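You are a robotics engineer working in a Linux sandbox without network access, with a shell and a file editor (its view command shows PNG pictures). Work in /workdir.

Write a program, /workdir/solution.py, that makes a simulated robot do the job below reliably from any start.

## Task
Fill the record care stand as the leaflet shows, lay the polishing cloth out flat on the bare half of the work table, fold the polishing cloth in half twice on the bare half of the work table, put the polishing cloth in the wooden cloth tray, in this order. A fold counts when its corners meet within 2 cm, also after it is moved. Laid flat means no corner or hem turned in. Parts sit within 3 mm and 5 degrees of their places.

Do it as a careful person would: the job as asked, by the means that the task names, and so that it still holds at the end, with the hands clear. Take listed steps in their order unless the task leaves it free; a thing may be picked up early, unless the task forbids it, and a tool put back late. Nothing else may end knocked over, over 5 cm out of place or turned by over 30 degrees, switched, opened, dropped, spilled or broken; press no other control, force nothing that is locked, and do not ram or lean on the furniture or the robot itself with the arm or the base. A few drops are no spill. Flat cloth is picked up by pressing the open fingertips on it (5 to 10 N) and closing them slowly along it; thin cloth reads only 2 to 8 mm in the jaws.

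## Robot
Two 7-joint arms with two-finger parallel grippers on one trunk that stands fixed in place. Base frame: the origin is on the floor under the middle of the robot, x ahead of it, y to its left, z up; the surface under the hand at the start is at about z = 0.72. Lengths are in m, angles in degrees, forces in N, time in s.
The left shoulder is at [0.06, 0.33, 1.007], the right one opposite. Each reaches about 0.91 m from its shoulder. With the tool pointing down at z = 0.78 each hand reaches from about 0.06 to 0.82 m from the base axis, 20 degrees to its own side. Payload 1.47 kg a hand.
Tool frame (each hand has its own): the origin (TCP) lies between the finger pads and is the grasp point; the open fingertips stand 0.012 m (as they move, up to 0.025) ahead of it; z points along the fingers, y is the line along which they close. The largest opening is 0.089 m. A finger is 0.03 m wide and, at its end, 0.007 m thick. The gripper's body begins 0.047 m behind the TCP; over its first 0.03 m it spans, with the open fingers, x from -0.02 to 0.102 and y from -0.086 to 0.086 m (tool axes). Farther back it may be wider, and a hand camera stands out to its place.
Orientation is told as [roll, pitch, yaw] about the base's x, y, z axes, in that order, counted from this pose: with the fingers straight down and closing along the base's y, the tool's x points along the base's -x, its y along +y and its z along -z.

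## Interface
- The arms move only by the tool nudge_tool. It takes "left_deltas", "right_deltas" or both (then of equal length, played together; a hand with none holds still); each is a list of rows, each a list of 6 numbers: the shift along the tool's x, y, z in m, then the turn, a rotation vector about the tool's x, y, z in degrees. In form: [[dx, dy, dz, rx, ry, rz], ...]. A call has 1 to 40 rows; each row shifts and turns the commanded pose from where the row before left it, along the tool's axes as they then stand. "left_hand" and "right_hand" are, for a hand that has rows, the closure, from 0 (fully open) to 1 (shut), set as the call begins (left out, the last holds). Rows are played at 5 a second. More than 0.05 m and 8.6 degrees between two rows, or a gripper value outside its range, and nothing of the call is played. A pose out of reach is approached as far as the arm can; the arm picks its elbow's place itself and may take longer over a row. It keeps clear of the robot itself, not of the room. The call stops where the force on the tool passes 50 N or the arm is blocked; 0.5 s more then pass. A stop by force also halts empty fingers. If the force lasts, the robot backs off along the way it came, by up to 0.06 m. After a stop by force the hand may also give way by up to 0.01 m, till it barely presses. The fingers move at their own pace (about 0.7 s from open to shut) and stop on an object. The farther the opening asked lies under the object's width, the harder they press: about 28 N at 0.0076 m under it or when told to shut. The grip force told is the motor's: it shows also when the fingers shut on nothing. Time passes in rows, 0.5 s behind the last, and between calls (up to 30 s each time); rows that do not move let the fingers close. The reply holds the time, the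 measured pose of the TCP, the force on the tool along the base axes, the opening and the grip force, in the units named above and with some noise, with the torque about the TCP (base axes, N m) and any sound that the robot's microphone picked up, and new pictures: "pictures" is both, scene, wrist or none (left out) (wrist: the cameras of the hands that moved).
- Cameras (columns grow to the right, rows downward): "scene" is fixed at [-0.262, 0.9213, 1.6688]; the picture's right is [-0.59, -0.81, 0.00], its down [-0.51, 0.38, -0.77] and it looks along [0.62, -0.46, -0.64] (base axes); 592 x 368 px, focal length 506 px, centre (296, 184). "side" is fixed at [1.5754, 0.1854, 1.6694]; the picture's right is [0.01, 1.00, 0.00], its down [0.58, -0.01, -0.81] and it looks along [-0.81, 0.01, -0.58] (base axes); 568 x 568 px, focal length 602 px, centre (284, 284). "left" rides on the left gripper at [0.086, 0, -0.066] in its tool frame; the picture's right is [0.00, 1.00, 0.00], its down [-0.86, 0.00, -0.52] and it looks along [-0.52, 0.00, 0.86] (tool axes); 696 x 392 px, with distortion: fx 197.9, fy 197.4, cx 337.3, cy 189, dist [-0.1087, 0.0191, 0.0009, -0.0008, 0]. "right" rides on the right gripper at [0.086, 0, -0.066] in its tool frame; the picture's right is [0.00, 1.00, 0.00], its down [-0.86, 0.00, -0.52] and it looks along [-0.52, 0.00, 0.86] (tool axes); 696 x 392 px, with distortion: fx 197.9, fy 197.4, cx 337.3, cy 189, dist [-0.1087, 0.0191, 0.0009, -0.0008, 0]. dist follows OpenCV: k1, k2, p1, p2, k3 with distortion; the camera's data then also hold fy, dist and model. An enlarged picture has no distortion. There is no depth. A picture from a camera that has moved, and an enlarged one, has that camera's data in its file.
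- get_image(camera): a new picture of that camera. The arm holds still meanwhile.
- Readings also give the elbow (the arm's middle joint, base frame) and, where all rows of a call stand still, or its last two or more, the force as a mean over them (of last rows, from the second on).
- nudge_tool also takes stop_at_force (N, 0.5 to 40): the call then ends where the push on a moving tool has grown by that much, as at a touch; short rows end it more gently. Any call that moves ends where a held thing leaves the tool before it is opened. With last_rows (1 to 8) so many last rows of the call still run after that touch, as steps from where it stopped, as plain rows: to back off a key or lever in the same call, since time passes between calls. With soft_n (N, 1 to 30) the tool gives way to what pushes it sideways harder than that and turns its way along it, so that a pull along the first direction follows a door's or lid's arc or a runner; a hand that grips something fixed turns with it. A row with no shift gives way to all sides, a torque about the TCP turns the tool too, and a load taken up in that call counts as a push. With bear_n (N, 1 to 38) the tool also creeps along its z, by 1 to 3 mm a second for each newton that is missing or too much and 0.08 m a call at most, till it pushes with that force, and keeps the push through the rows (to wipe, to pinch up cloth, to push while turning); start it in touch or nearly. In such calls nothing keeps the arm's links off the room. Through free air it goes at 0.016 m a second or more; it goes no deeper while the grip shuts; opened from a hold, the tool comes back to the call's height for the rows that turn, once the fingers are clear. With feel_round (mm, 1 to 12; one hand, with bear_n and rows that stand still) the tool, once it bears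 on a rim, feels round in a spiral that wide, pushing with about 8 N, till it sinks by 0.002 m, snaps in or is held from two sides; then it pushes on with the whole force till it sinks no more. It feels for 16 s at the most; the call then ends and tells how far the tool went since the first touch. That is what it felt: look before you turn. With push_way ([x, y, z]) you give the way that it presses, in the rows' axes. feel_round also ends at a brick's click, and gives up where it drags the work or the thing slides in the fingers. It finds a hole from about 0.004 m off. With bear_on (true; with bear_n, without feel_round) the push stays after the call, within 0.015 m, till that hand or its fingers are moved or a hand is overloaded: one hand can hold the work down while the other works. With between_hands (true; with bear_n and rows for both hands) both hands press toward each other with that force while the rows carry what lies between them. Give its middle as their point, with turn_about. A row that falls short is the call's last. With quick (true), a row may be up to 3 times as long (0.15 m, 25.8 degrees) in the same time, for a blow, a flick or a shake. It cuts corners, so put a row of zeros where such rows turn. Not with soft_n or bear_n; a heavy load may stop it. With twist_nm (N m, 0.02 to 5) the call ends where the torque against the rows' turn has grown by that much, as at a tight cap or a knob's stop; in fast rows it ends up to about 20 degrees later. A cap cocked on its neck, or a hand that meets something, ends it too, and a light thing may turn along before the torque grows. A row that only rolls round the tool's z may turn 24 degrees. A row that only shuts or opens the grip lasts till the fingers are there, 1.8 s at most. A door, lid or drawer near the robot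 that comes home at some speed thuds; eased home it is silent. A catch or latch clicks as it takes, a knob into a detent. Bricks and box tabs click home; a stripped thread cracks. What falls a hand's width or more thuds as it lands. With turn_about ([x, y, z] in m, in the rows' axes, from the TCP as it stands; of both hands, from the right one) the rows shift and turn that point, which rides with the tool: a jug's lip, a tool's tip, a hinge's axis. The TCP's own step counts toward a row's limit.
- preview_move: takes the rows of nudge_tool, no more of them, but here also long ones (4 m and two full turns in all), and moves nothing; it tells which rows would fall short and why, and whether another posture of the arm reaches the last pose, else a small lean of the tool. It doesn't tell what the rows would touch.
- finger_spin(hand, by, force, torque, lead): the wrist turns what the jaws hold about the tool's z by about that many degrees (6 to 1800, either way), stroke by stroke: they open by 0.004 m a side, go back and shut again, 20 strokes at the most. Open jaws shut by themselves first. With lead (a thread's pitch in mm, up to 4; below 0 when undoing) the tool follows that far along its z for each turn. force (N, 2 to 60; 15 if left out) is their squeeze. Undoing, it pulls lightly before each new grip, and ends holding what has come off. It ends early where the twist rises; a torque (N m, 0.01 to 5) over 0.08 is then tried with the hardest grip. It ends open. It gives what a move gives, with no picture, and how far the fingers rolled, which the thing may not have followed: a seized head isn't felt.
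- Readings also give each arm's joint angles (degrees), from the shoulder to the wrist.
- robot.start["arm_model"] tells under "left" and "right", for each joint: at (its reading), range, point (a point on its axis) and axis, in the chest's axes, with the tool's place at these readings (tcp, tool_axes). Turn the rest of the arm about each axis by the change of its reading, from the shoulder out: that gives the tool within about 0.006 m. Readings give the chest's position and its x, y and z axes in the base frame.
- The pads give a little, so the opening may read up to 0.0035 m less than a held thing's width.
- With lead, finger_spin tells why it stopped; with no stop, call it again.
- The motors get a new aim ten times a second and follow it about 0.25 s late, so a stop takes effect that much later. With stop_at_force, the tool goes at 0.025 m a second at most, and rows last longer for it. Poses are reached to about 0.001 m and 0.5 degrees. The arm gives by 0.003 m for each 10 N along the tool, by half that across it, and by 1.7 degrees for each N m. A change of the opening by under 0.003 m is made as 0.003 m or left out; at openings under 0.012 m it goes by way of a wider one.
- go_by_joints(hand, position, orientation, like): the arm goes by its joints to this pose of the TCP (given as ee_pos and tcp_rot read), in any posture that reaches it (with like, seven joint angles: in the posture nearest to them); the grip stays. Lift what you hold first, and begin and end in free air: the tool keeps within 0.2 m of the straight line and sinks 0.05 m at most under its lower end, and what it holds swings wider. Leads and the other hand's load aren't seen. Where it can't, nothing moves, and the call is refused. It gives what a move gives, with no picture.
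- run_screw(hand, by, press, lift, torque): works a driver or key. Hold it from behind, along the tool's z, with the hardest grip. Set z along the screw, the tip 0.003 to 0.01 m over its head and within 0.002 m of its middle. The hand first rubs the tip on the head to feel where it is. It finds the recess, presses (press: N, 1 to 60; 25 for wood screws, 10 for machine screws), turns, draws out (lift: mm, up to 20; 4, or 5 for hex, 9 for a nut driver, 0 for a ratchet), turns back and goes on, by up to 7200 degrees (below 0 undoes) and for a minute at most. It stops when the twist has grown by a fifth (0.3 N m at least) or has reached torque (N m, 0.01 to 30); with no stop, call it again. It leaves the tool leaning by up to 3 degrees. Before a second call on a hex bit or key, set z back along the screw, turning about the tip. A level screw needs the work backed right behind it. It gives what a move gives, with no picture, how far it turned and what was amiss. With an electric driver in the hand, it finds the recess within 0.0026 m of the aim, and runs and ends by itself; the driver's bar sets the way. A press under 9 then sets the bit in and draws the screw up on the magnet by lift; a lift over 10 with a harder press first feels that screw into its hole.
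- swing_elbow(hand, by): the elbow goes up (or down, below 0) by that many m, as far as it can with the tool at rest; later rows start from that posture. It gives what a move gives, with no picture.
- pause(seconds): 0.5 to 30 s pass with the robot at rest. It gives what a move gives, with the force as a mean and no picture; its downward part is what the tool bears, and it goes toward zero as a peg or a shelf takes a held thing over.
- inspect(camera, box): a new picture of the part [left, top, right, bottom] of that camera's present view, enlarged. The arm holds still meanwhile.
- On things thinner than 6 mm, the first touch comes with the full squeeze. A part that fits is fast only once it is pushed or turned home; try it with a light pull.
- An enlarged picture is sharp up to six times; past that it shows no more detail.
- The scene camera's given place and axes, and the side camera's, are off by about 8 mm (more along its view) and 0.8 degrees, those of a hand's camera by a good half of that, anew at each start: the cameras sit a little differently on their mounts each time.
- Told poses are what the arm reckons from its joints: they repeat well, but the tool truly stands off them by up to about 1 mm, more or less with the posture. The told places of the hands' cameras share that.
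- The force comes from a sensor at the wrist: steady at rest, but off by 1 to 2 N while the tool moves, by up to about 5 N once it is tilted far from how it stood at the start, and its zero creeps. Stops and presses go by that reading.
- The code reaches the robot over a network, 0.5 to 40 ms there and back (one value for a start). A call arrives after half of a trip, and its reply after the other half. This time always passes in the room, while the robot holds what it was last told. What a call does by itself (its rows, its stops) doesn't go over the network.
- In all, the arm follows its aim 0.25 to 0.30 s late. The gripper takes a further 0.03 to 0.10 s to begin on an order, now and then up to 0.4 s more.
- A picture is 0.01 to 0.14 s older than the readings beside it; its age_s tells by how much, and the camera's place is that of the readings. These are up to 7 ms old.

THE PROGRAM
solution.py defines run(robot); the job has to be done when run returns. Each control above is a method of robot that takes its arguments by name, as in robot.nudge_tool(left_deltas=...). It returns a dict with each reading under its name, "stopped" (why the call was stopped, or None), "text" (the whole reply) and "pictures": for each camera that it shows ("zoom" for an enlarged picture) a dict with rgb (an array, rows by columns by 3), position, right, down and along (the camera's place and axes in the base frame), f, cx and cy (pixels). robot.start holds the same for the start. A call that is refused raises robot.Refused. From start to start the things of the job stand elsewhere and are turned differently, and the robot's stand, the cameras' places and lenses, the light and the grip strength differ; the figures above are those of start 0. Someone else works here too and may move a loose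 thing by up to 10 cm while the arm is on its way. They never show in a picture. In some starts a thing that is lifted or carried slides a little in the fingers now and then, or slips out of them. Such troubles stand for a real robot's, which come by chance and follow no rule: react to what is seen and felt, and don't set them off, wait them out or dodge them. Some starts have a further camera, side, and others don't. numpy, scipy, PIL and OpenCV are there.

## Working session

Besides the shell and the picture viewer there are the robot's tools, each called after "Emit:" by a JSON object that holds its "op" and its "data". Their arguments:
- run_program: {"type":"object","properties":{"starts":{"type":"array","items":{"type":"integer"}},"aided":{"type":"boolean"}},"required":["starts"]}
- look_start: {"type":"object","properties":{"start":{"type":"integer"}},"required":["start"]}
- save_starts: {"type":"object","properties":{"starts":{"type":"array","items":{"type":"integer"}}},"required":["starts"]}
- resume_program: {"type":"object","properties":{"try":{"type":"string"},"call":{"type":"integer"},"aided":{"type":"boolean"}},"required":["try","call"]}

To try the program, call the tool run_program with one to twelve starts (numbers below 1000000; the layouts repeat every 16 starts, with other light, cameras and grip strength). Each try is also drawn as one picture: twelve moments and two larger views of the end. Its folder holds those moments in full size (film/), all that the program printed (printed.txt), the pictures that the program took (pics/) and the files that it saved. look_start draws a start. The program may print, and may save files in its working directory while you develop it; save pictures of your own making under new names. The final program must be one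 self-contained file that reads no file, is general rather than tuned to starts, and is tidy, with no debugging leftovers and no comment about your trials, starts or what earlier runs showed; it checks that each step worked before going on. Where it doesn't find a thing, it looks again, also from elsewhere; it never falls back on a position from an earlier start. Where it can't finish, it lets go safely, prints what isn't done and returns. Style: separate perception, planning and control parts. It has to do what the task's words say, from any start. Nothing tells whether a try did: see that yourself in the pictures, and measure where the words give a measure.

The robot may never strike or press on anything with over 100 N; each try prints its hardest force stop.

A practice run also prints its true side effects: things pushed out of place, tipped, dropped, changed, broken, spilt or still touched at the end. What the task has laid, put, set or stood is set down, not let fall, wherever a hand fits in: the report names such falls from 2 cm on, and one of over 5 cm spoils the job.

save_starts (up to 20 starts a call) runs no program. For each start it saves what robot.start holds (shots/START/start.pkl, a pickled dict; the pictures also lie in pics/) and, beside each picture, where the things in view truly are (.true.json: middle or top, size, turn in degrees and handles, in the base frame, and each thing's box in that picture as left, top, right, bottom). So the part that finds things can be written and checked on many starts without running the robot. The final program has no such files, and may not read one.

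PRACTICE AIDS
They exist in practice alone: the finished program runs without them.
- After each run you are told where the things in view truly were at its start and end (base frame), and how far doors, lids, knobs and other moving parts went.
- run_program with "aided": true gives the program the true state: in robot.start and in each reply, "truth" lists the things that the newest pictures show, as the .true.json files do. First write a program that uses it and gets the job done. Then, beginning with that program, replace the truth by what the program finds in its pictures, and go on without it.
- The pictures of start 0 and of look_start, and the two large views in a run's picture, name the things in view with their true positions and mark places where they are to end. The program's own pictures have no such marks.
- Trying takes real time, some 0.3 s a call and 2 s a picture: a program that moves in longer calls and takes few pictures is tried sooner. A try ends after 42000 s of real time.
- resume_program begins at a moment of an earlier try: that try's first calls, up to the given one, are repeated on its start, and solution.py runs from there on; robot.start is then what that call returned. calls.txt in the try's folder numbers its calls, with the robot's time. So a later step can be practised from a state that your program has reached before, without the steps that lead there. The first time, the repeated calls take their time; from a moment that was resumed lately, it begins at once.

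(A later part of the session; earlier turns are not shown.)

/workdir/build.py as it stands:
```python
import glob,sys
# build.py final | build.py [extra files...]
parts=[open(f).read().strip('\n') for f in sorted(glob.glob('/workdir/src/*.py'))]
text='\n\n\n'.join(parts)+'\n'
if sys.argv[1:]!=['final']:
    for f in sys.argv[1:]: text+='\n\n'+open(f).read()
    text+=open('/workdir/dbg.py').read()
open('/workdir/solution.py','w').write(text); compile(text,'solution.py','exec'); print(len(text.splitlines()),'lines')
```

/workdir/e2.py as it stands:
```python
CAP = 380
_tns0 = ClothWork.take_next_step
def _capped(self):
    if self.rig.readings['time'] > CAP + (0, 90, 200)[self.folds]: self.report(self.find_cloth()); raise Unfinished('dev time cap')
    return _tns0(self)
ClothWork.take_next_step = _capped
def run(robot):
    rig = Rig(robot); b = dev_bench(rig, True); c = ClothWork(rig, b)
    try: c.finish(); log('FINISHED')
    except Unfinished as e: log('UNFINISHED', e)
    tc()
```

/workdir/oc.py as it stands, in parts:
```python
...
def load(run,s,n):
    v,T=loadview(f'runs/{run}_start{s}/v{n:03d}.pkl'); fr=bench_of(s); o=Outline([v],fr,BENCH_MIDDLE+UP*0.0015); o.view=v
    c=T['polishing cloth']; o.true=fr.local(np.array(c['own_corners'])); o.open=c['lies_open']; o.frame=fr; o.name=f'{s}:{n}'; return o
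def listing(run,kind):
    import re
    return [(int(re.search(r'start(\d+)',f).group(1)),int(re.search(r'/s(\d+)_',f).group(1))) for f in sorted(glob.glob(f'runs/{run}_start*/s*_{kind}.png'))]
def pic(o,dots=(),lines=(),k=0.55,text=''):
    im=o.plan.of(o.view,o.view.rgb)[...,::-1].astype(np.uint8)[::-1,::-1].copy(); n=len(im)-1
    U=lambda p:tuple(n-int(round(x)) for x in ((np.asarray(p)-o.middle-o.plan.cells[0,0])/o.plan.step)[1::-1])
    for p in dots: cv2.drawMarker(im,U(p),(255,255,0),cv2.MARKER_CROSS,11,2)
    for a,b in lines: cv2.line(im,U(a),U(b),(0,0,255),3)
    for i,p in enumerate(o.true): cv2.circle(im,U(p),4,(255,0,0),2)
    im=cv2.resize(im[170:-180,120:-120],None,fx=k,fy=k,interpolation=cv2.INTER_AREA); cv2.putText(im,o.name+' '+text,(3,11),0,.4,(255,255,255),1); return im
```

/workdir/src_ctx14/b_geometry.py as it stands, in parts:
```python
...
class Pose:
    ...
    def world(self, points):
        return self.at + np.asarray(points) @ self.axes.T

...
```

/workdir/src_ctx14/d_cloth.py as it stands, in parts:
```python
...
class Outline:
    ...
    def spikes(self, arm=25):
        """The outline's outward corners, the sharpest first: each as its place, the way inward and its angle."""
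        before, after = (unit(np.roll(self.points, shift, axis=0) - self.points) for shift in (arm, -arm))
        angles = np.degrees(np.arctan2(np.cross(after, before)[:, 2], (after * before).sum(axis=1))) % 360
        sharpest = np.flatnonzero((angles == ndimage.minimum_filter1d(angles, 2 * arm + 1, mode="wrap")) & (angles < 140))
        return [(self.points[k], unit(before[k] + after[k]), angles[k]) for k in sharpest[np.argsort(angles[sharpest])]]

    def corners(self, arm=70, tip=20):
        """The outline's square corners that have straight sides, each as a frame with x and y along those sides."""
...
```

```bash
cd /workdir && cat > t5.py <<'E'
from oc import *
ims=[]; keep=[]
for run in ('087','086','085','083'):
    for s,n in listing(run,'state'):
        if n<25: continue
        try: o=load(run,s,n)
        except Exception as e: continue
        a=o.area/CLOTH_SIDE**2
        if not 0.28<a<0.62 or o.true[:,2].max()>0.1 or o.true[:,2].min()<-0.1: continue
        k=o.true
        if min(np.linalg.norm(k[0]-k[3])+np.linalg.norm(k[1]-k[2]),np.linalg.norm(k[0]-k[1])+np.linalg.norm(k[3]-k[2]))<0.04: continue
        if keep and keep[-1][0]==s and np.abs(keep[-1][1]-k).max()<0.03: continue
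        keep.append((s,k))
        cs=o.corners()
        ims.append(pic(o,[p for p,_,an in o.spikes() if an<125],[(c.at,c.world([.05,0,0])) for c in cs]+[(c.at,c.world([0,.05,0])) for c in cs],0.45,'%s %.2f'%(run,a)))
print(len(ims)); ims=ims[:63]; ims+=[0*ims[0]]*(-len(ims)%9)
cv2.imwrite('v/a.png',np.vstack([np.hstack(ims[i:i+9]) for i in range(0,len(ims),9)]))
E
python build.py xp.py xq.py e2.py; time python t5.py
```

```text
2431 lines
70
real	0m28.496s
user	0m26.025s
sys	0m1.605s
```

View /workdir/v/a.png

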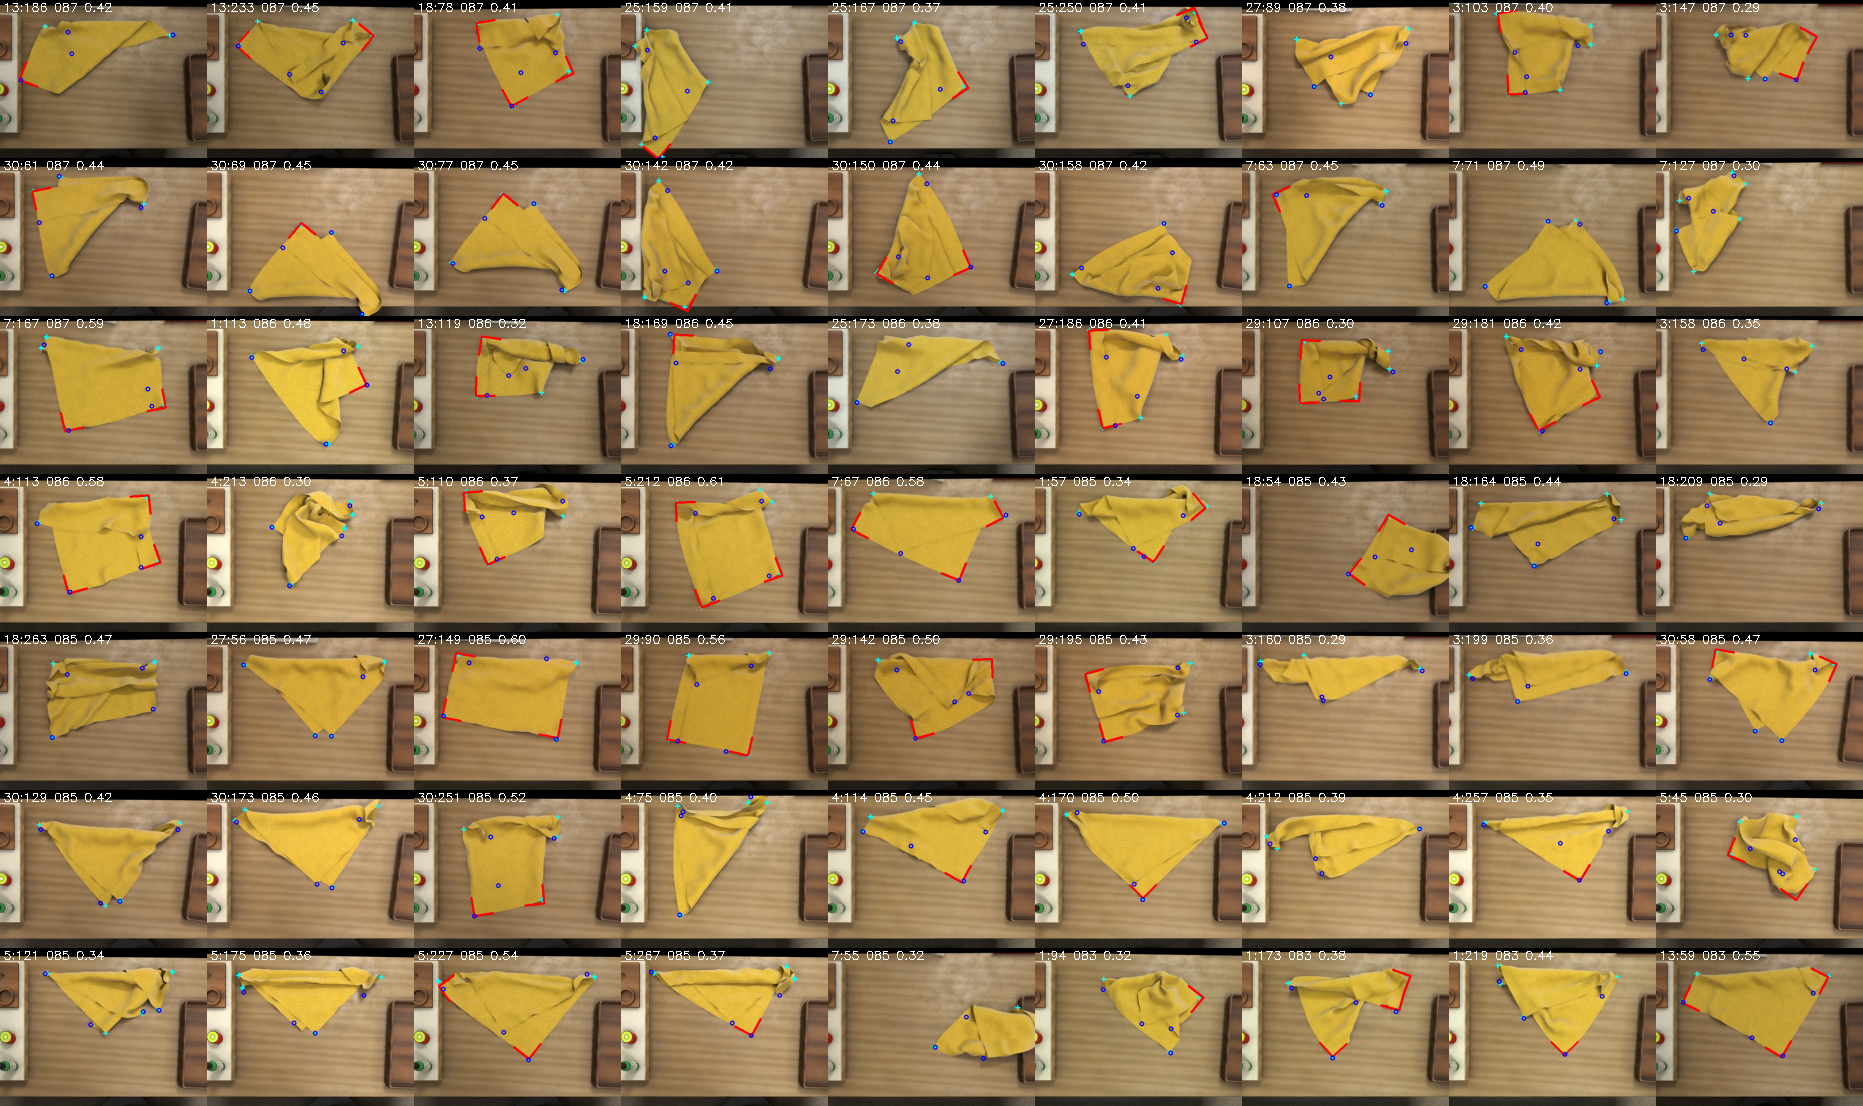

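```bash
cd /workdir && wc -l src/*.py && cat src/i_cloth.py
```

```text
    15 src/a_head.py
   204 src/b_geometry.py
   122 src/b_things.py
   334 src/c_edges.py
   161 src/d_cloth.py
   129 src/e_plan.py
   214 src/f_cloth.py
   109 src/g_control.py
   300 src/h_stand.py
   584 src/i_cloth.py
    10 src/z_run.py
  2182 total
# ======================================================================================
# The job, steps 2 to 4: the cloth
# ======================================================================================

RESTING = {"left": Pose([0.34, 0.58, 1.05], tool_axes(0, 0, 80)), "right": Pose([0.36, -0.36, 1.05], tool_axes(0, 0, -50))}
BENCH_LOOKS = (([0.07, 0.0, 0.42], 0), ([0.20, 0.10, 0.33], 25), ([0.03, 0.14, 0.44], 10))
BENCH_MIDDLE = np.array([0.18, 0.0, 0.0])
BOTH = ("left", "right")
ROUNDS = 60


class Bench:
    """The bare strip of table between the board and the tray, and the hands' moves over it. Places are given
    in its frame: from the middle of its near edge, x into the table, y to the left, z up from the top."""

    def __init__(self, rig, board):
        self.rig = rig
        self.board = board
        self.frame = Pose(at_height(board.world([-0.2, -0.33, 0]), TABLE_Z), board.axes)
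        self.tray = None
        self.width = 0.0
        self.holding = set()
        self.free_torques = {}

    def survey(self):
        """Finds the table's edge and the tray, and centres the frame between the tray and the board."""
        for eye, yaw in BENCH_LOOKS:
            self.bring_camera(eye, [0.12, 0, 0], yaw)
            view = self.rig.look("left", self.frame.world([[x, y, 0] for x in (-0.08, 0.3) for y in (-0.5, 0.25)]))
            edge = find_table_edge(view, self.board)
            self.tray = edge and find_tray(view, edge)
            if self.tray:
                right, left = edge.local(self.tray.skin(0.05))[:, 1].max(), edge.local(self.board.skin(0.05))[:, 1].min()
                self.frame, self.width = edge.carrying(Pose([0, (left + right) / 2, 0])), left - right
                return
        raise Unfinished("the table's edge and the wooden cloth tray weren't found")

    def tray_lane(self):
        """The tray's middle, with x pointing from the bare strip into the tray."""
        tray = self.frame.relative(self.tray)
        return Pose(tray.at, about_up(wrapped(heading(tray.axes[:, 0]), 90) - 90))

    # ---- looking ----

    def bring_camera(self, eye, target, yaw):
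        pose = look_pose("left", self.frame.world(eye), self.frame.world(target), heading(self.frame.axes[:, 0]) + yaw)
        self.travel({"left": pose} if self.holding else {"left": pose, "right": RESTING["right"]}, 0.18, {"left": 0.0})

    def view(self, look, middle):
        """A view of the table about a middle, from one of the BENCH_LOOKS or from part of the way toward that middle."""
        eye, yaw = BENCH_LOOKS[look]
        self.bring_camera(eye + 0.45 * middle * LEFTWARD, middle + AHEAD * 0.02, yaw)
        return self.rig.look("left", self.frame.world(middle + [[x, y, 0] for x in (-0.21, 0.2) for y in (-0.27, 0.27)]))

    def follow_tray(self):
        """Brings the tray's place up to date."""
        view = self.rig.look("left", around(self.tray.at, 0.22))
        tray = fit_tray(view, self.tray) or find_tray(view, self.frame)
        if tray is None:
            self.survey()
        else:
            self.tray = tray

    def obstacles(self):
        """What a hand has to keep off besides the table: the board with its load, and a hand that holds the cloth."""
        return [Body(LADEN_BOARD, self.board.at, self.board.axes), *map(self.rig.hand, self.holding)]

    # ---- moving ----

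    def move(self, paths, *pace, **options):
        stopped = self.rig.move(paths, *pace, **options)
        if stopped:
            raise Setback(stopped)

    def tip(self, side):
        return self.frame.local(fingertips(self.rig.pose(side), self.rig.gap(side)))

    def travel(self, goals, height, gaps=None):
        """Takes hands to their goals, with the TCP at least so high over the table on the way."""
        paths = {}
        for side, goal in goals.items():
            ends = [within_reach(side, Pose(at_height(pose.at, max(pose.at[2], TABLE_Z + height)), pose.axes))
                    for pose in (self.rig.pose(side), goal)]
            paths[side] = [ends[0], *(within_reach(side, pose) for pose in between(side, *ends)), goal]
        longest = max(map(len, paths.values()))
        self.move({side: [path[round(k * (len(path) - 1) / (longest - 1))] for k in range(longest)] for side, path in paths.items()},
                  0.22, gaps, 1)

    def rest(self, *sides):
        self.travel({side: RESTING[side] for side in sides}, 0.2)

    def lead(self, tracks, speed, stance=None, **options):
        """Leads the fingertips of each hand along its track, in a stance or else with the yaw that it has."""
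        def axes(side, point):
            return self.frame.axes @ tool_axes(0, 0, stance[side]) if side in (stance or ()) else upright(side, self.rig.pose(side), point)

        return self.rig.move({side: [tip_pose(side, point, axes(side, point)) for point in self.frame.world(track)]
                              for side, track in tracks.items()}, speed, **options)

    def carry(self, tracks, speed, stance=None, **options):
        """Leads hands that hold the cloth, and makes sure that they still do."""
        stopped = self.lead(tracks, speed, stance, **options)
        if stopped:
            raise Setback(stopped)
        self.check_hold()

    def check_hold(self):
        if any(self.rig.gap(side) < 0.00015 for side in self.holding):
            raise Setback("the fingers don't hold the cloth")

    def hover(self, poses, gap, clear=0.004, outline=None):
        """Brings the fingertips down to just over each hand's pose, making sure that the cloth still has its outline."""
        over = {side: pose.shifted(UP * 0.035) for side, pose in poses.items()}
        if len(poses) == 2:
            room = max(0.26 - apart(*(pose.at for pose in poses.values())), 0) / 2 * self.frame.axes[:, 1]
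            over = {side: pose.shifted(SIDES[side] * room) for side, pose in over.items()}
        self.travel(over, 0.09, dict.fromkeys(poses, gap))
        if outline and outline.disagreement(self.rig.look(next(iter(poses)))) > 0.001:
            raise Setback("the cloth has been moved")
        self.move({side: [pose.shifted(UP * 0.03)] for side, pose in poses.items()}, 0.07, rest=0)
        self.lower(poses, clear)

    def lower(self, poses, clear=0.004):
        """Lowers hands to just over their poses, and notes the torques that they feel in free air."""
        self.move({side: [pose.shifted(UP * clear)] for side, pose in poses.items()}, 0.07)
        self.free_torques.update({side: self.rig.torque(side) for side in poses})

    def touch(self, poses, gap, force, clear=0.004):
        """Brings the fingertips down at each hand's pose till they bear on the cloth."""
        self.hover(poses, gap, clear)
        self.bear(list(poses), force)

    def bear(self, sides, force):
        for _ in range(10):
            self.rig.hold(sides, 2, bear_n=force)
            if all(self.rig.force(side)[2] > 0.5 * force for side in sides):
                if any(self.tip(side)[2] > 0.03 for side in sides):
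                    break
                return
        raise Setback("the fingertips don't bear on the cloth")

    def imbalance(self, side):
        """The torque by which one fingertip bears more than the other."""
        return (self.rig.torque(side) - self.free_torques[side])[0]

    def level(self, sides, force, gap=None):
        """Rolls hands that bear on the cloth so that both fingertips press alike, while the fingers go to the opening gap."""
        rows = {side: [[0.0, 0.0, 0.0, float(np.clip(3.0 * self.imbalance(side), -0.7, 0.7)), 0.0, 0.0], [0.0] * 6, [0.0] * 6] for side in sides}
        self.rig.play(rows, None if gap is None else dict.fromkeys(sides, gap), bear_n=force)

    def bear_evenly(self, sides, force):
        self.bear(sides, force)
        for _ in range(3):
            if max(abs(self.imbalance(side)) / self.rig.gap(side) for side in sides) < 0.15 * force:
                break
            self.level(sides, force)

    def gather(self, sides, opening, force=PINCH_FORCE):
        """Presses the open fingertips on the cloth and shuts them along it, step by step."""
        self.holding.update(sides)
        self.bear_evenly(sides, force)
        for gap in (*np.arange(opening - 0.008, 0.02, -0.008), 0.0):
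            self.level(sides, force, gap)
        self.check_hold()

    def firm_up(self, side, force):
        """Shuts the fingers anew on the ridge that they have raised, if they don't squeeze it."""
        for _ in range(2):
            if self.rig.grip(side) < 15:
                self.rig.hold([side], 1, bear_n=force)
            if self.rig.grip(side) >= 15:
                break
            for gap in (0.014, 0.0):
                self.rig.hold([side], 2, gap, bear_n=force)

    def pinch(self, poses, opening, clear=0.004, outline=None, force=PINCH_FORCE):
        """Pinches the cloth up at each hand's pose and lifts it a little."""
        self.hover(poses, opening, clear, outline)
        self.gather(list(poses), opening, force)
        if list(poses) == ["left"]:
            self.firm_up("left", force)
        self.move({side: [self.rig.pose(side).shifted(UP * 0.025)] for side in poses}, 0.08, rest=0)
        self.check_hold()

    def open(self, sides, gap):
        self.rig.hold(sides, 2, gap)
        self.holding.difference_update(sides)

    def let_go(self, sides, gap=0.04, sweep=(0, 0, 0)):
        """Opens the fingers where they are, sweeps them aside and lifts them out of the cloth."""
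        self.open(sides, gap)
        paths = {}
        for side in sides:
            pose = self.rig.pose(side)
            tip = fingertips(pose) + self.frame.axes @ sweep
            paths[side] = [tip_pose(side, tip, pose.axes), tip_pose(side, tip + UP * 0.06, upright(side, pose, tip))]
        self.move(paths, 0.1, rest=0)

    def put_down(self):
        """Lays whatever the hands hold on the strip, and lets go of it there."""
        if self.holding:
            middle = np.mean([self.tip(side) for side in self.holding], axis=0)
            if middle[2] < 0.04 and middle[0] > 0.03 and abs(middle[1]) < 0.2:
                track = np.array([at_height(middle, 0.012)])
            else:
                track = np.array([at_height(middle, max(middle[2], 0.06)), [0.27, 0, 0.06], [0.27, 0, 0.025]])
            self.lead({side: track + at_height(self.tip(side) - middle, 0) for side in self.holding}, 0.12, rest=1)
            self.let_go(list(self.holding))

    def rest_free_hands(self):
        for side in sorted(set(BOTH) - self.holding, key=lambda side: -self.tip(side)[2]):
            self.rest(side)

    def withdraw(self):
        """Lays down whatever the hands hold and takes them away, as far as that can be done."""
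        for step in (self.rest_free_hands, self.put_down, self.rest_free_hands):
            with contextlib.suppress(Setback):
                step()

    def press(self, points):
        """Presses each hand's shut fingers on the cloth at its point."""
        self.touch({side: press_pose(side, self.frame, np.array(point)) for side, point in points.items()}, 0.0, 4)

    def slide(self, points):
        """Slides each hand that presses on the cloth to its point."""
        self.move({side: [press_pose(side, self.frame, np.array(point))] for side, point in points.items()}, 0.07, rest=1, bear_n=4)

    def lift_off(self, sides):
        self.move({side: [within_reach(side, self.rig.pose(side).shifted(UP * 0.05))] for side in sides}, 0.15, rest=0)

    def shift_cloth(self, start, goal):
        """Presses the left hand's open fingers on the cloth and slides and turns it from one pose to another."""
        turn = wrapped(heading(goal.axes[:, 0]) - heading(start.axes[:, 0]))
        shift = self.frame.world(goal.at) - self.frame.world(start.at)
        pose = pinch_pose("left", self.frame.world(start.at), heading(self.frame.carrying(start).axes[:, 1]), 0.08, 175 - turn / 2)
        if pose is None:
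            raise Setback("the cloth is out of reach")
        self.touch({"left": pose}, 0.08, 5)
        pose = self.rig.pose("left")
        self.rig.move({"left": [Pose(pose.at + shift, about_up(turn) @ pose.axes)]}, 0.07, rest=1, bear_n=5)
        self.lift_off(["left"])


class ClothWork:
    """Lays the cloth flat, folds it twice and puts it in the tray."""

    def __init__(self, rig, bench):
        self.rig = rig
        self.bench = bench
        self.folds = 0
        self.crease = 0.0
        self.is_put = False
        self.remedies = []
        self.setbacks = 0
        self.tangles = 0
        self.tail = -AHEAD

    def observe(self, looks=(0,), middle=BENCH_MIDDLE):
        views = [self.bench.view(look, middle) for look in looks]
        return Outline(views, self.bench.frame, middle + UP * (0.0015 + 0.0025 * self.folds))

    def find_cloth(self):
        """The cloth's outline, on the bare strip or in the tray, from one place after another."""
        middles = [BENCH_MIDDLE, at_height(self.bench.tray_lane().at, TRAY_FLOOR)]
        for look in range(len(BENCH_LOOKS)):
            for middle in middles[::-1] if self.is_put else middles:
                outline = self.observe((look,), middle)
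                if outline.area > 0.005:
                    return outline
        raise Unfinished("the polishing cloth isn't to be seen")

    def carry_both(self, track, span, speed, stance=None, step=0.0):
        """Leads both hands along a track, so far apart along the bench's y, and the right one higher by step."""
        self.bench.carry({"left": np.array(track) + [0, span / 2, 0], "right": np.array(track) + [0, -span / 2, step]},
                         speed, stance)

    def span(self):
        return apart(self.bench.tip("left"), self.bench.tip("right"))

    def midway(self):
        return (self.bench.tip("left") + self.bench.tip("right")) / 2

    # ---- laying flat ----

    def take_by(self, grips, clear, force=PINCH_FORCE):
        """Pinches the cloth with the right hand at one of the grips: the first in reach, or a later one after a setback."""
        bench = self.bench
        choices = ((grip_pose("right", bench.frame.carrying(grip), opening, bench.obstacles()), opening) for grip, opening in grips)
        choices = list(itertools.islice((choice for choice in choices if choice[0]), self.setbacks + 1))
        if not choices:
            self.tangles += 1
            raise Setback("the cloth is out of reach")
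        bench.rest("left")
        bench.pinch({"right": choices[-1][0]}, choices[-1][1], clear, force=force)
        self.peek('first')

    def trail(self, track):
        """Lifts what the right hand holds till it hangs free, and lays it out toward the tray in a long shape."""
< truncated lines 312-326 >
...h(self, stance=None):
        """Draws the hands apart till the cloth between them is taut. Returns the span at which they can carry it."""
        middle = self.midway()
        self.bench.lead({side: [middle + sign * 0.17 * LEFTWARD] for side, sign in SIDES.items()}, 0.05, stance, rest=0, stop_at_force=2.5)
        self.bench.check_hold()
        return self.span() - 0.006

    def spread_by(self, grip):
        """Takes a grip with the left hand, stretches the cloth between both hands and combs it over the table's edge.
        The right hand keeps hold."""
        bench = self.bench
        pose = grip_pose("left", bench.frame.carrying(grip), CREASE_OPENING, bench.obstacles())
        if pose is None:
            raise Setback("the cloth is out of reach")
        bench.pinch({"left": pose}, CREASE_OPENING, 0.006, force=8)
        self.peek('second')
        span = self.span() - 0.005
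        bench.carry({side: [at_height(bench.tip(side), 0.1), [0.1, sign * span / 2, 0.33]] for side, sign in SIDES.items()},
                    0.17, {"left": WIDE["left"]})
        self.carry_both([[-0.05, 0, 0.33], [-0.05, 0, 0.2], [0.04, 0, 0.08], [0.14, 0, 0.04], [0.29, 0, 0.03], [0.3, 0, 0.015]],
                        self.stretch(), 0.17)
        bench.let_go(["left"])

    def spread(self, outline):
        """Opens the cloth out, so that a hem lies open on its near side."""
        bench = self.bench
        self.take_by(tip_grips(self.observe((0, 1), outline.middle), bench.tray_lane(), self.tail), 0.007)
        self.tail = -AHEAD
        self.trail([[0.15, -0.2, 0.1], [0.15, -0.31, 0.05]])
        outline = self.observe()
        grip = shoulder_grip(outline, bench.tip("right"), range(-45, 46))
        self.note(outline, grip)
        if grip is None:
            self.tangles += 1
            bench.rest("left")
            self.lay_out()
            return
        self.tangles = 0
        self.spread_by(grip)
        outline = self.observe()
        grip = None if open_side(outline, 180) else shoulder_grip(outline, bench.tip("right"), range(10, 70))
        self.note(outline, grip)
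        if grip is not None:
            self.spread_by(grip)
        bench.let_go(["right"])

    def turn_over(self, pinches, stance):
        """Lifts the cloth by its near hem and lays it on its other face, combing it over the table's edge."""
        self.bench.pinch(pinches, CREASE_OPENING)
        self.carry_both([at_height(self.midway(), 0.06), [0.1, 0, 0.26], [-0.05, 0, 0.26], [-0.05, 0, 0.15], [0.04, 0, 0.06],
                         [0.27, 0, 0.025], [0.285, 0, 0.015]], self.span() - 0.002, 0.15, stance)
        self.bench.let_go(BOTH)

    def lay_by_near_hem(self, pinches, stance):
        """Lifts the cloth by its near hem and lays it down toward the robot till that hem hangs over the table's edge.
        One hand after the other lets go and presses on the far part, and then both draw the hem back over the edge."""
        bench = self.bench
        bench.pinch(pinches, CREASE_OPENING, force=8)
        self.peek('hem')
        span = self.span() - 0.002
        self.carry_both([self.midway() + [0.01, 0, 0.03], [0.2, 0, 0.2], [0.28, 0, 0.25]], span, 0.15, stance)
        if span < 0.25:
            span = self.stretch(stance)
        self.carry_both([[0.315, 0, 0.25]], span, 0.15, stance)
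        self.carry_both([[0.31, 0, 0.232], [0.27, 0, 0.222], [0.23, 0, 0.207], [0.19, 0, 0.18], [0.08, 0, 0.075], [0.02, 0, 0.05],
                         [-0.022, 0, 0.046], [-0.02, 0, 0.02], [-0.014, 0, 0.008]], span, 0.12, stance)
        for side, sign in SIDES.items():
            bench.let_go([side], 0.03, [-0.012, 0, 0])
            bench.press({side: [0.14, sign * 0.13, 0]})
        bench.slide({side: [0.262, sign * 0.13, 0] for side, sign in SIDES.items()})
        bench.lift_off(BOTH)

    def pull_in(self, outline):
        """Slides cloth that hangs over the table's edge onto the table."""
        start = outline.centre + AHEAD * 0.04
        self.bench.press({"left": start})
        self.bench.slide({"left": [start[0] + np.clip(0.33 - outline.points[:, 0].max(), 0.02, 0.08), 0, 0]})
        self.bench.lift_off(["left"])

    def smooth(self, outline, square):
        """Slides the near hem over the table's edge, which opens what is tucked under there. Then one hand after
        the other goes to a far corner, and both draw these corners apart and pull the cloth back by them."""
        bench, points = self.bench, square.local(outline.points)
        near = points[:, 0].min()
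        slid = Pose([-0.055 - near, 0, 0])
        holds = {side: [near + 0.085, sign * 0.13, 0] for side, sign in SIDES.items()}
        bench.press({side: square.world(hold) for side, hold in holds.items()})
        bench.slide({side: slid.world(hold) for side, hold in holds.items()})
        corners = {side: slid.world(points[(points @ [1, sign, 0]).argmax()] - [0.012, sign * 0.002, 0]) for side, sign in SIDES.items()}
        for side in BOTH:
            bench.press({side: corners[side]})
        self.peek('corners')
        for pull in (0, 0.322 - max(corner[0] for corner in corners.values())):
            bench.slide({side: [corners[side][0] + pull, sign * (HALF + 0.001), 0] for side, sign in SIDES.items()})
        bench.lift_off(BOTH)

    def bring_near(self, outline, side):
        """Turns and shifts the cloth so that a side of it lies along the table's edge. The far side takes two such turns."""
        if abs(heading(side.axes[:, 0])) > 125:
            side = Pose(outline.centre, side.axes @ about_up(90)).carrying(Pose(-HALF * AHEAD))
        turn = -heading(side.axes[:, 0])
        self.bench.shift_cloth(Pose(outline.centre, side.axes), Pose(side.local(outline.centre) + 0.025 * AHEAD))
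        self.remedies = [(remedy, way + turn) for remedy, way in self.remedies]

    def has_tried(self, remedy, side):
        return any(name == remedy and abs(wrapped(way - heading(side.axes[:, 0]))) < 45 for name, way in self.remedies)

    def flatten(self, outline, square):
        """Treats the next side that calls for it: by smoothing if the cloth is nearly square, else by lifting it there.
        When all have been treated, it goes on with the other face of a nearly square cloth, or else spreads it anew."""
        is_square = faults(outline, square).max() < 0.045
        remedy, sides = ("smooth", faulty_sides(outline, square)) if is_square else ("lift", open_sides(outline))
        sides = [side for side in sides if not self.has_tried(remedy, side)]
        pinches, latest = hem_pinches(self.bench.frame, outline), [name for name, _ in self.remedies[-3:]]
        if outline.points[:, 0].min() < 0.001 and "pull" not in latest:
            self.remedies.append(("pull", 0))
            self.pull_in(outline)
        elif sides and is_square and abs(heading(sides[0].axes[:, 0])) < 12:
            self.remedies.append(("smooth", 0))
            self.smooth(outline, square)
        elif sides and not is_square and abs(heading(sides[0].axes[:, 0])) < 45 and pinches:
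            self.lay_by_near_hem(*pinches)
            self.remedies = [tried for tried in self.remedies if tried[0] != "smooth"] + [("lift", 0)]
        elif sides and latest.count("turn") < 3:
            self.remedies.append(("turn", 0))
            self.bring_near(outline, sides[0])
        elif is_square and pinches and self.remedies[:1] and self.remedies[0][0] != "over":
            self.turn_over(*pinches)
            self.remedies = [("over", 0)]
        elif self.tangles > 1:
            self.remedies = []
            self.loosen(outline)
        else:
            self.remedies = []
            self.spread(outline)
            self.remedies = [("lift", 180)]

    # ---- folding ----

    def fold_first(self, outline, square):
        """Lifts the cloth by its middle line, so that it hangs in half, and combs it over the table's edge as it lays it down."""
        bench = self.bench
        pinches = paired_pinches(bench.frame, square, CLOTH_SIDE - 2 * SIDE_INSET, WIDE)
        if not pinches:
            self.shift(square, Pose([HALF + 0.015, 0, 0]))
            return
        bench.pinch(pinches, CREASE_OPENING, outline=outline)
        span = self.span() - 0.001
        self.carry_both([at_height(self.midway(), 0.06), at_height(self.midway(), 0.16), [-0.04, 0, 0.16]], span, 0.15, WIDE)
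        self.carry_both([[-0.04, 0, 0.06], [0.0, 0, 0.03], [0.05, 0, 0.012], [0.16, 0, 0.005]], span, 0.12, WIDE)
        bench.open(BOTH, 0.018)
        self.folds, self.crease, self.remedies = 1, 0.0, []
        self.carry_both([[0.165, 0, 0.014], [0.183, 0, 0.012], [0.191, 0, 0.0015]], span, 0.06, WIDE)
        bench.lift_off(BOTH)

    def fold_second(self, outline, strip):
        """Folds the strip in the same way. The right hand pinches the first crease, which has both layers, and lifts it
        to a tent, so that the left hand can gather both layers beside the hems."""
        bench = self.bench
        line = bench.frame.carrying(strip).carrying(Pose(np.zeros(3), about_up(90)))
        ridge, gathering = close_pinch("right", line, -0.07, CREASE_OPENING), close_pinch("left", line, 0.05, GATHER_OPENING)
        bench.hover({"left": gathering.shifted(UP * 0.016), "right": ridge}, CREASE_OPENING, outline=outline)
        bench.gather(["right"], CREASE_OPENING, 15)
        self.peek('ridge')
        ridge = self.rig.pose("right")
        gathering = gathering.shifted(line.axes[:, 0] * line.local(fingertips(ridge))[0])
        for attempt, force in enumerate((PINCH_FORCE, 14, 14)):
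            if attempt:
                self.rig.hold(["left"], 4, 0.08, bear_n=PINCH_FORCE)
                bench.move({"right": [ridge.shifted(UP * 0.01)], "left": [gathering.shifted(UP * 0.03)]}, 0.06, rest=0)
            bench.move({"right": [ridge.shifted(UP * 0.03)], "left": [gathering.shifted(UP * 0.03)]}, 0.06, {"left": GATHER_OPENING})
            self.peek('tent')
            bench.lower({"left": gathering})
            bench.gather(["left"], GATHER_OPENING, force)
            length = outline.later_length(self.rig.look("left"), line.carrying(Pose(LEFTWARD * 0.05))) - self.rig.gap("left")
            self.peek('pinched', length)
            if abs(length - GATHERED_LENGTH) < 0.0055:
                break
        span, middle, lane = self.span() - 0.001, at_height(self.midway(), 0), -0.095 * LEFTWARD
        self.carry_both([middle + UP * 0.06, middle + UP * 0.15, lane + [-0.04, 0, 0.15]], span, 0.15, CLOSE, 0.0165)
        self.carry_both(lane + [[-0.04, 0, 0.05], [0.0, 0, 0.025], [0.05, 0, 0.008], [0.15, 0, 0.004]], span, 0.12, CLOSE, 0.0165)
        bench.open(BOTH, 0.018)
        self.folds, self.crease, self.remedies = 2, 0.0, []
        self.carry_both([self.midway() + UP * 0.06], span, 0.15, CLOSE)
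        self.carry_both([self.midway() + UP * 0.04], 0.28, 0.2, CLOSE)

    def take_crease(self, outline, packet):
        """Takes the twice folded cloth with the right hand by the middle of its last crease."""
        bench = self.bench
        bench.rest("left")
        bench.hover({"right": bench.frame.carrying(crease_pinch(packet))}, EDGE_OPENING, 0.005, outline)
        bench.bear(["right"], 5)
        bench.holding.add("right")
        for gap in (EDGE_OPENING - 0.012, 0.0):
            self.rig.hold(["right"], 2, gap, bear_n=5)
        self.peek('taken')
        if not 0.0013 < self.rig.gap("right") < 0.008:
            bench.let_go(["right"], EDGE_OPENING)
            raise Setback("the fingers haven't taken the crease")

    def settle(self, outline, packet):
        """Lets the twice folded cloth hang by its last crease and combs it once more, which brings its layers in line."""
        self.take_crease(outline, packet)
        lane = self.bench.tip("right") * LEFTWARD
        track = lane + [[0.12, 0, 0.11], [0.05, 0, 0.16], [-0.04, 0, 0.16], [-0.04, 0, 0.07], [0.0, 0, 0.045], [0.1, 0, 0.025], [0.19, 0, 0.008]]
        self.bench.carry({"right": [self.bench.tip("right") + UP * 0.03, *track]}, 0.12, {"right": WIDE["right"]})
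        self.remedies.append(("settle", 0))
        self.bench.let_go(["right"], 0.024)

    def shift(self, pose, goal):
        self.bench.shift_cloth(pose, goal)
        self.crease = heading(goal.axes[:, 0])

    # ---- putting away ----

    def put_away(self, outline, packet):
        """Takes the folded cloth by its last crease and draws it over the rim into the tray."""
        bench, tray = self.bench, self.bench.tray_lane()
        self.take_crease(outline, packet)
        rim, end, stance = -TRAY_ROOM / 2, HALF / 2 - 0.014, heading(tray.axes[:, 0]) - 90
        track = [[rim - 0.015, 0, 0.045], [rim + 0.03, 0, 0.045], [0, 0, 0.03], [end - 0.003, 0, 0.018], [end, 0, 0.012]]
        bench.carry({"right": [bench.tip("right") + 0.012 * packet.axes[:, 0] + UP * 0.025, *tray.world(track)]}, 0.08, {"right": stance})
        self.is_put = True
        bench.let_go(["right"], 0.024)

    # ---- the order of things ----

    def take_next_step(self):
        """Looks how the cloth lies and takes the step that is due. Returns whether all is done."""
        outline = self.find_cloth()
        self.report(outline)
        if self.folds == 2:
            self.bench.follow_tray()
            if lies_in_tray(outline, self.bench.tray_lane()):
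                return True
        folded = find_folded(outline, self.folds, self.crease) if self.folds and not self.is_put else None
        if self.folds == 2 and not self.remedies and outline.area < 0.29 * CLOTH_SIDE ** 2:
            self.settle(outline, fit_oblong(outline, SIZES[2], self.crease))
        elif folded is None:
            if self.folds:
                self.folds, self.is_put, self.remedies, self.tangles = 0, False, [], self.folds
            square = fit_oblong(outline, SIZES[0])
            if faults(outline, square).max() < FLAT_WITHIN:
                self.fold_first(outline, square)
            else:
                self.flatten(outline, square)
        elif self.folds == 1:
            goal = Pose([HALF + 0.018, -0.04, 0], about_up(-90))
            if lies_at(folded, goal, 0.015, 4):
                self.fold_second(outline, folded)
            else:
                self.shift(folded, goal)
        else:
            goal = self.bench.tray_lane().carrying(Pose([-(TRAY_ROOM + HALF) / 2 - 0.04, 0, 0]))
            if lies_at(folded, goal, 0.015, 6):
                self.put_away(outline, folded)
            else:
                self.shift(folded, goal)
        return False

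    def finish(self):
        trouble = "the cloth doesn't come to lie as it should"
        for _ in range(ROUNDS):
            try:
                if self.take_next_step():
                    return
                self.setbacks = 0
            except Setback as setback:
                trouble = str(setback)
                self.setbacks += 1
                self.bench.withdraw()
        raise Unfinished(trouble)
```

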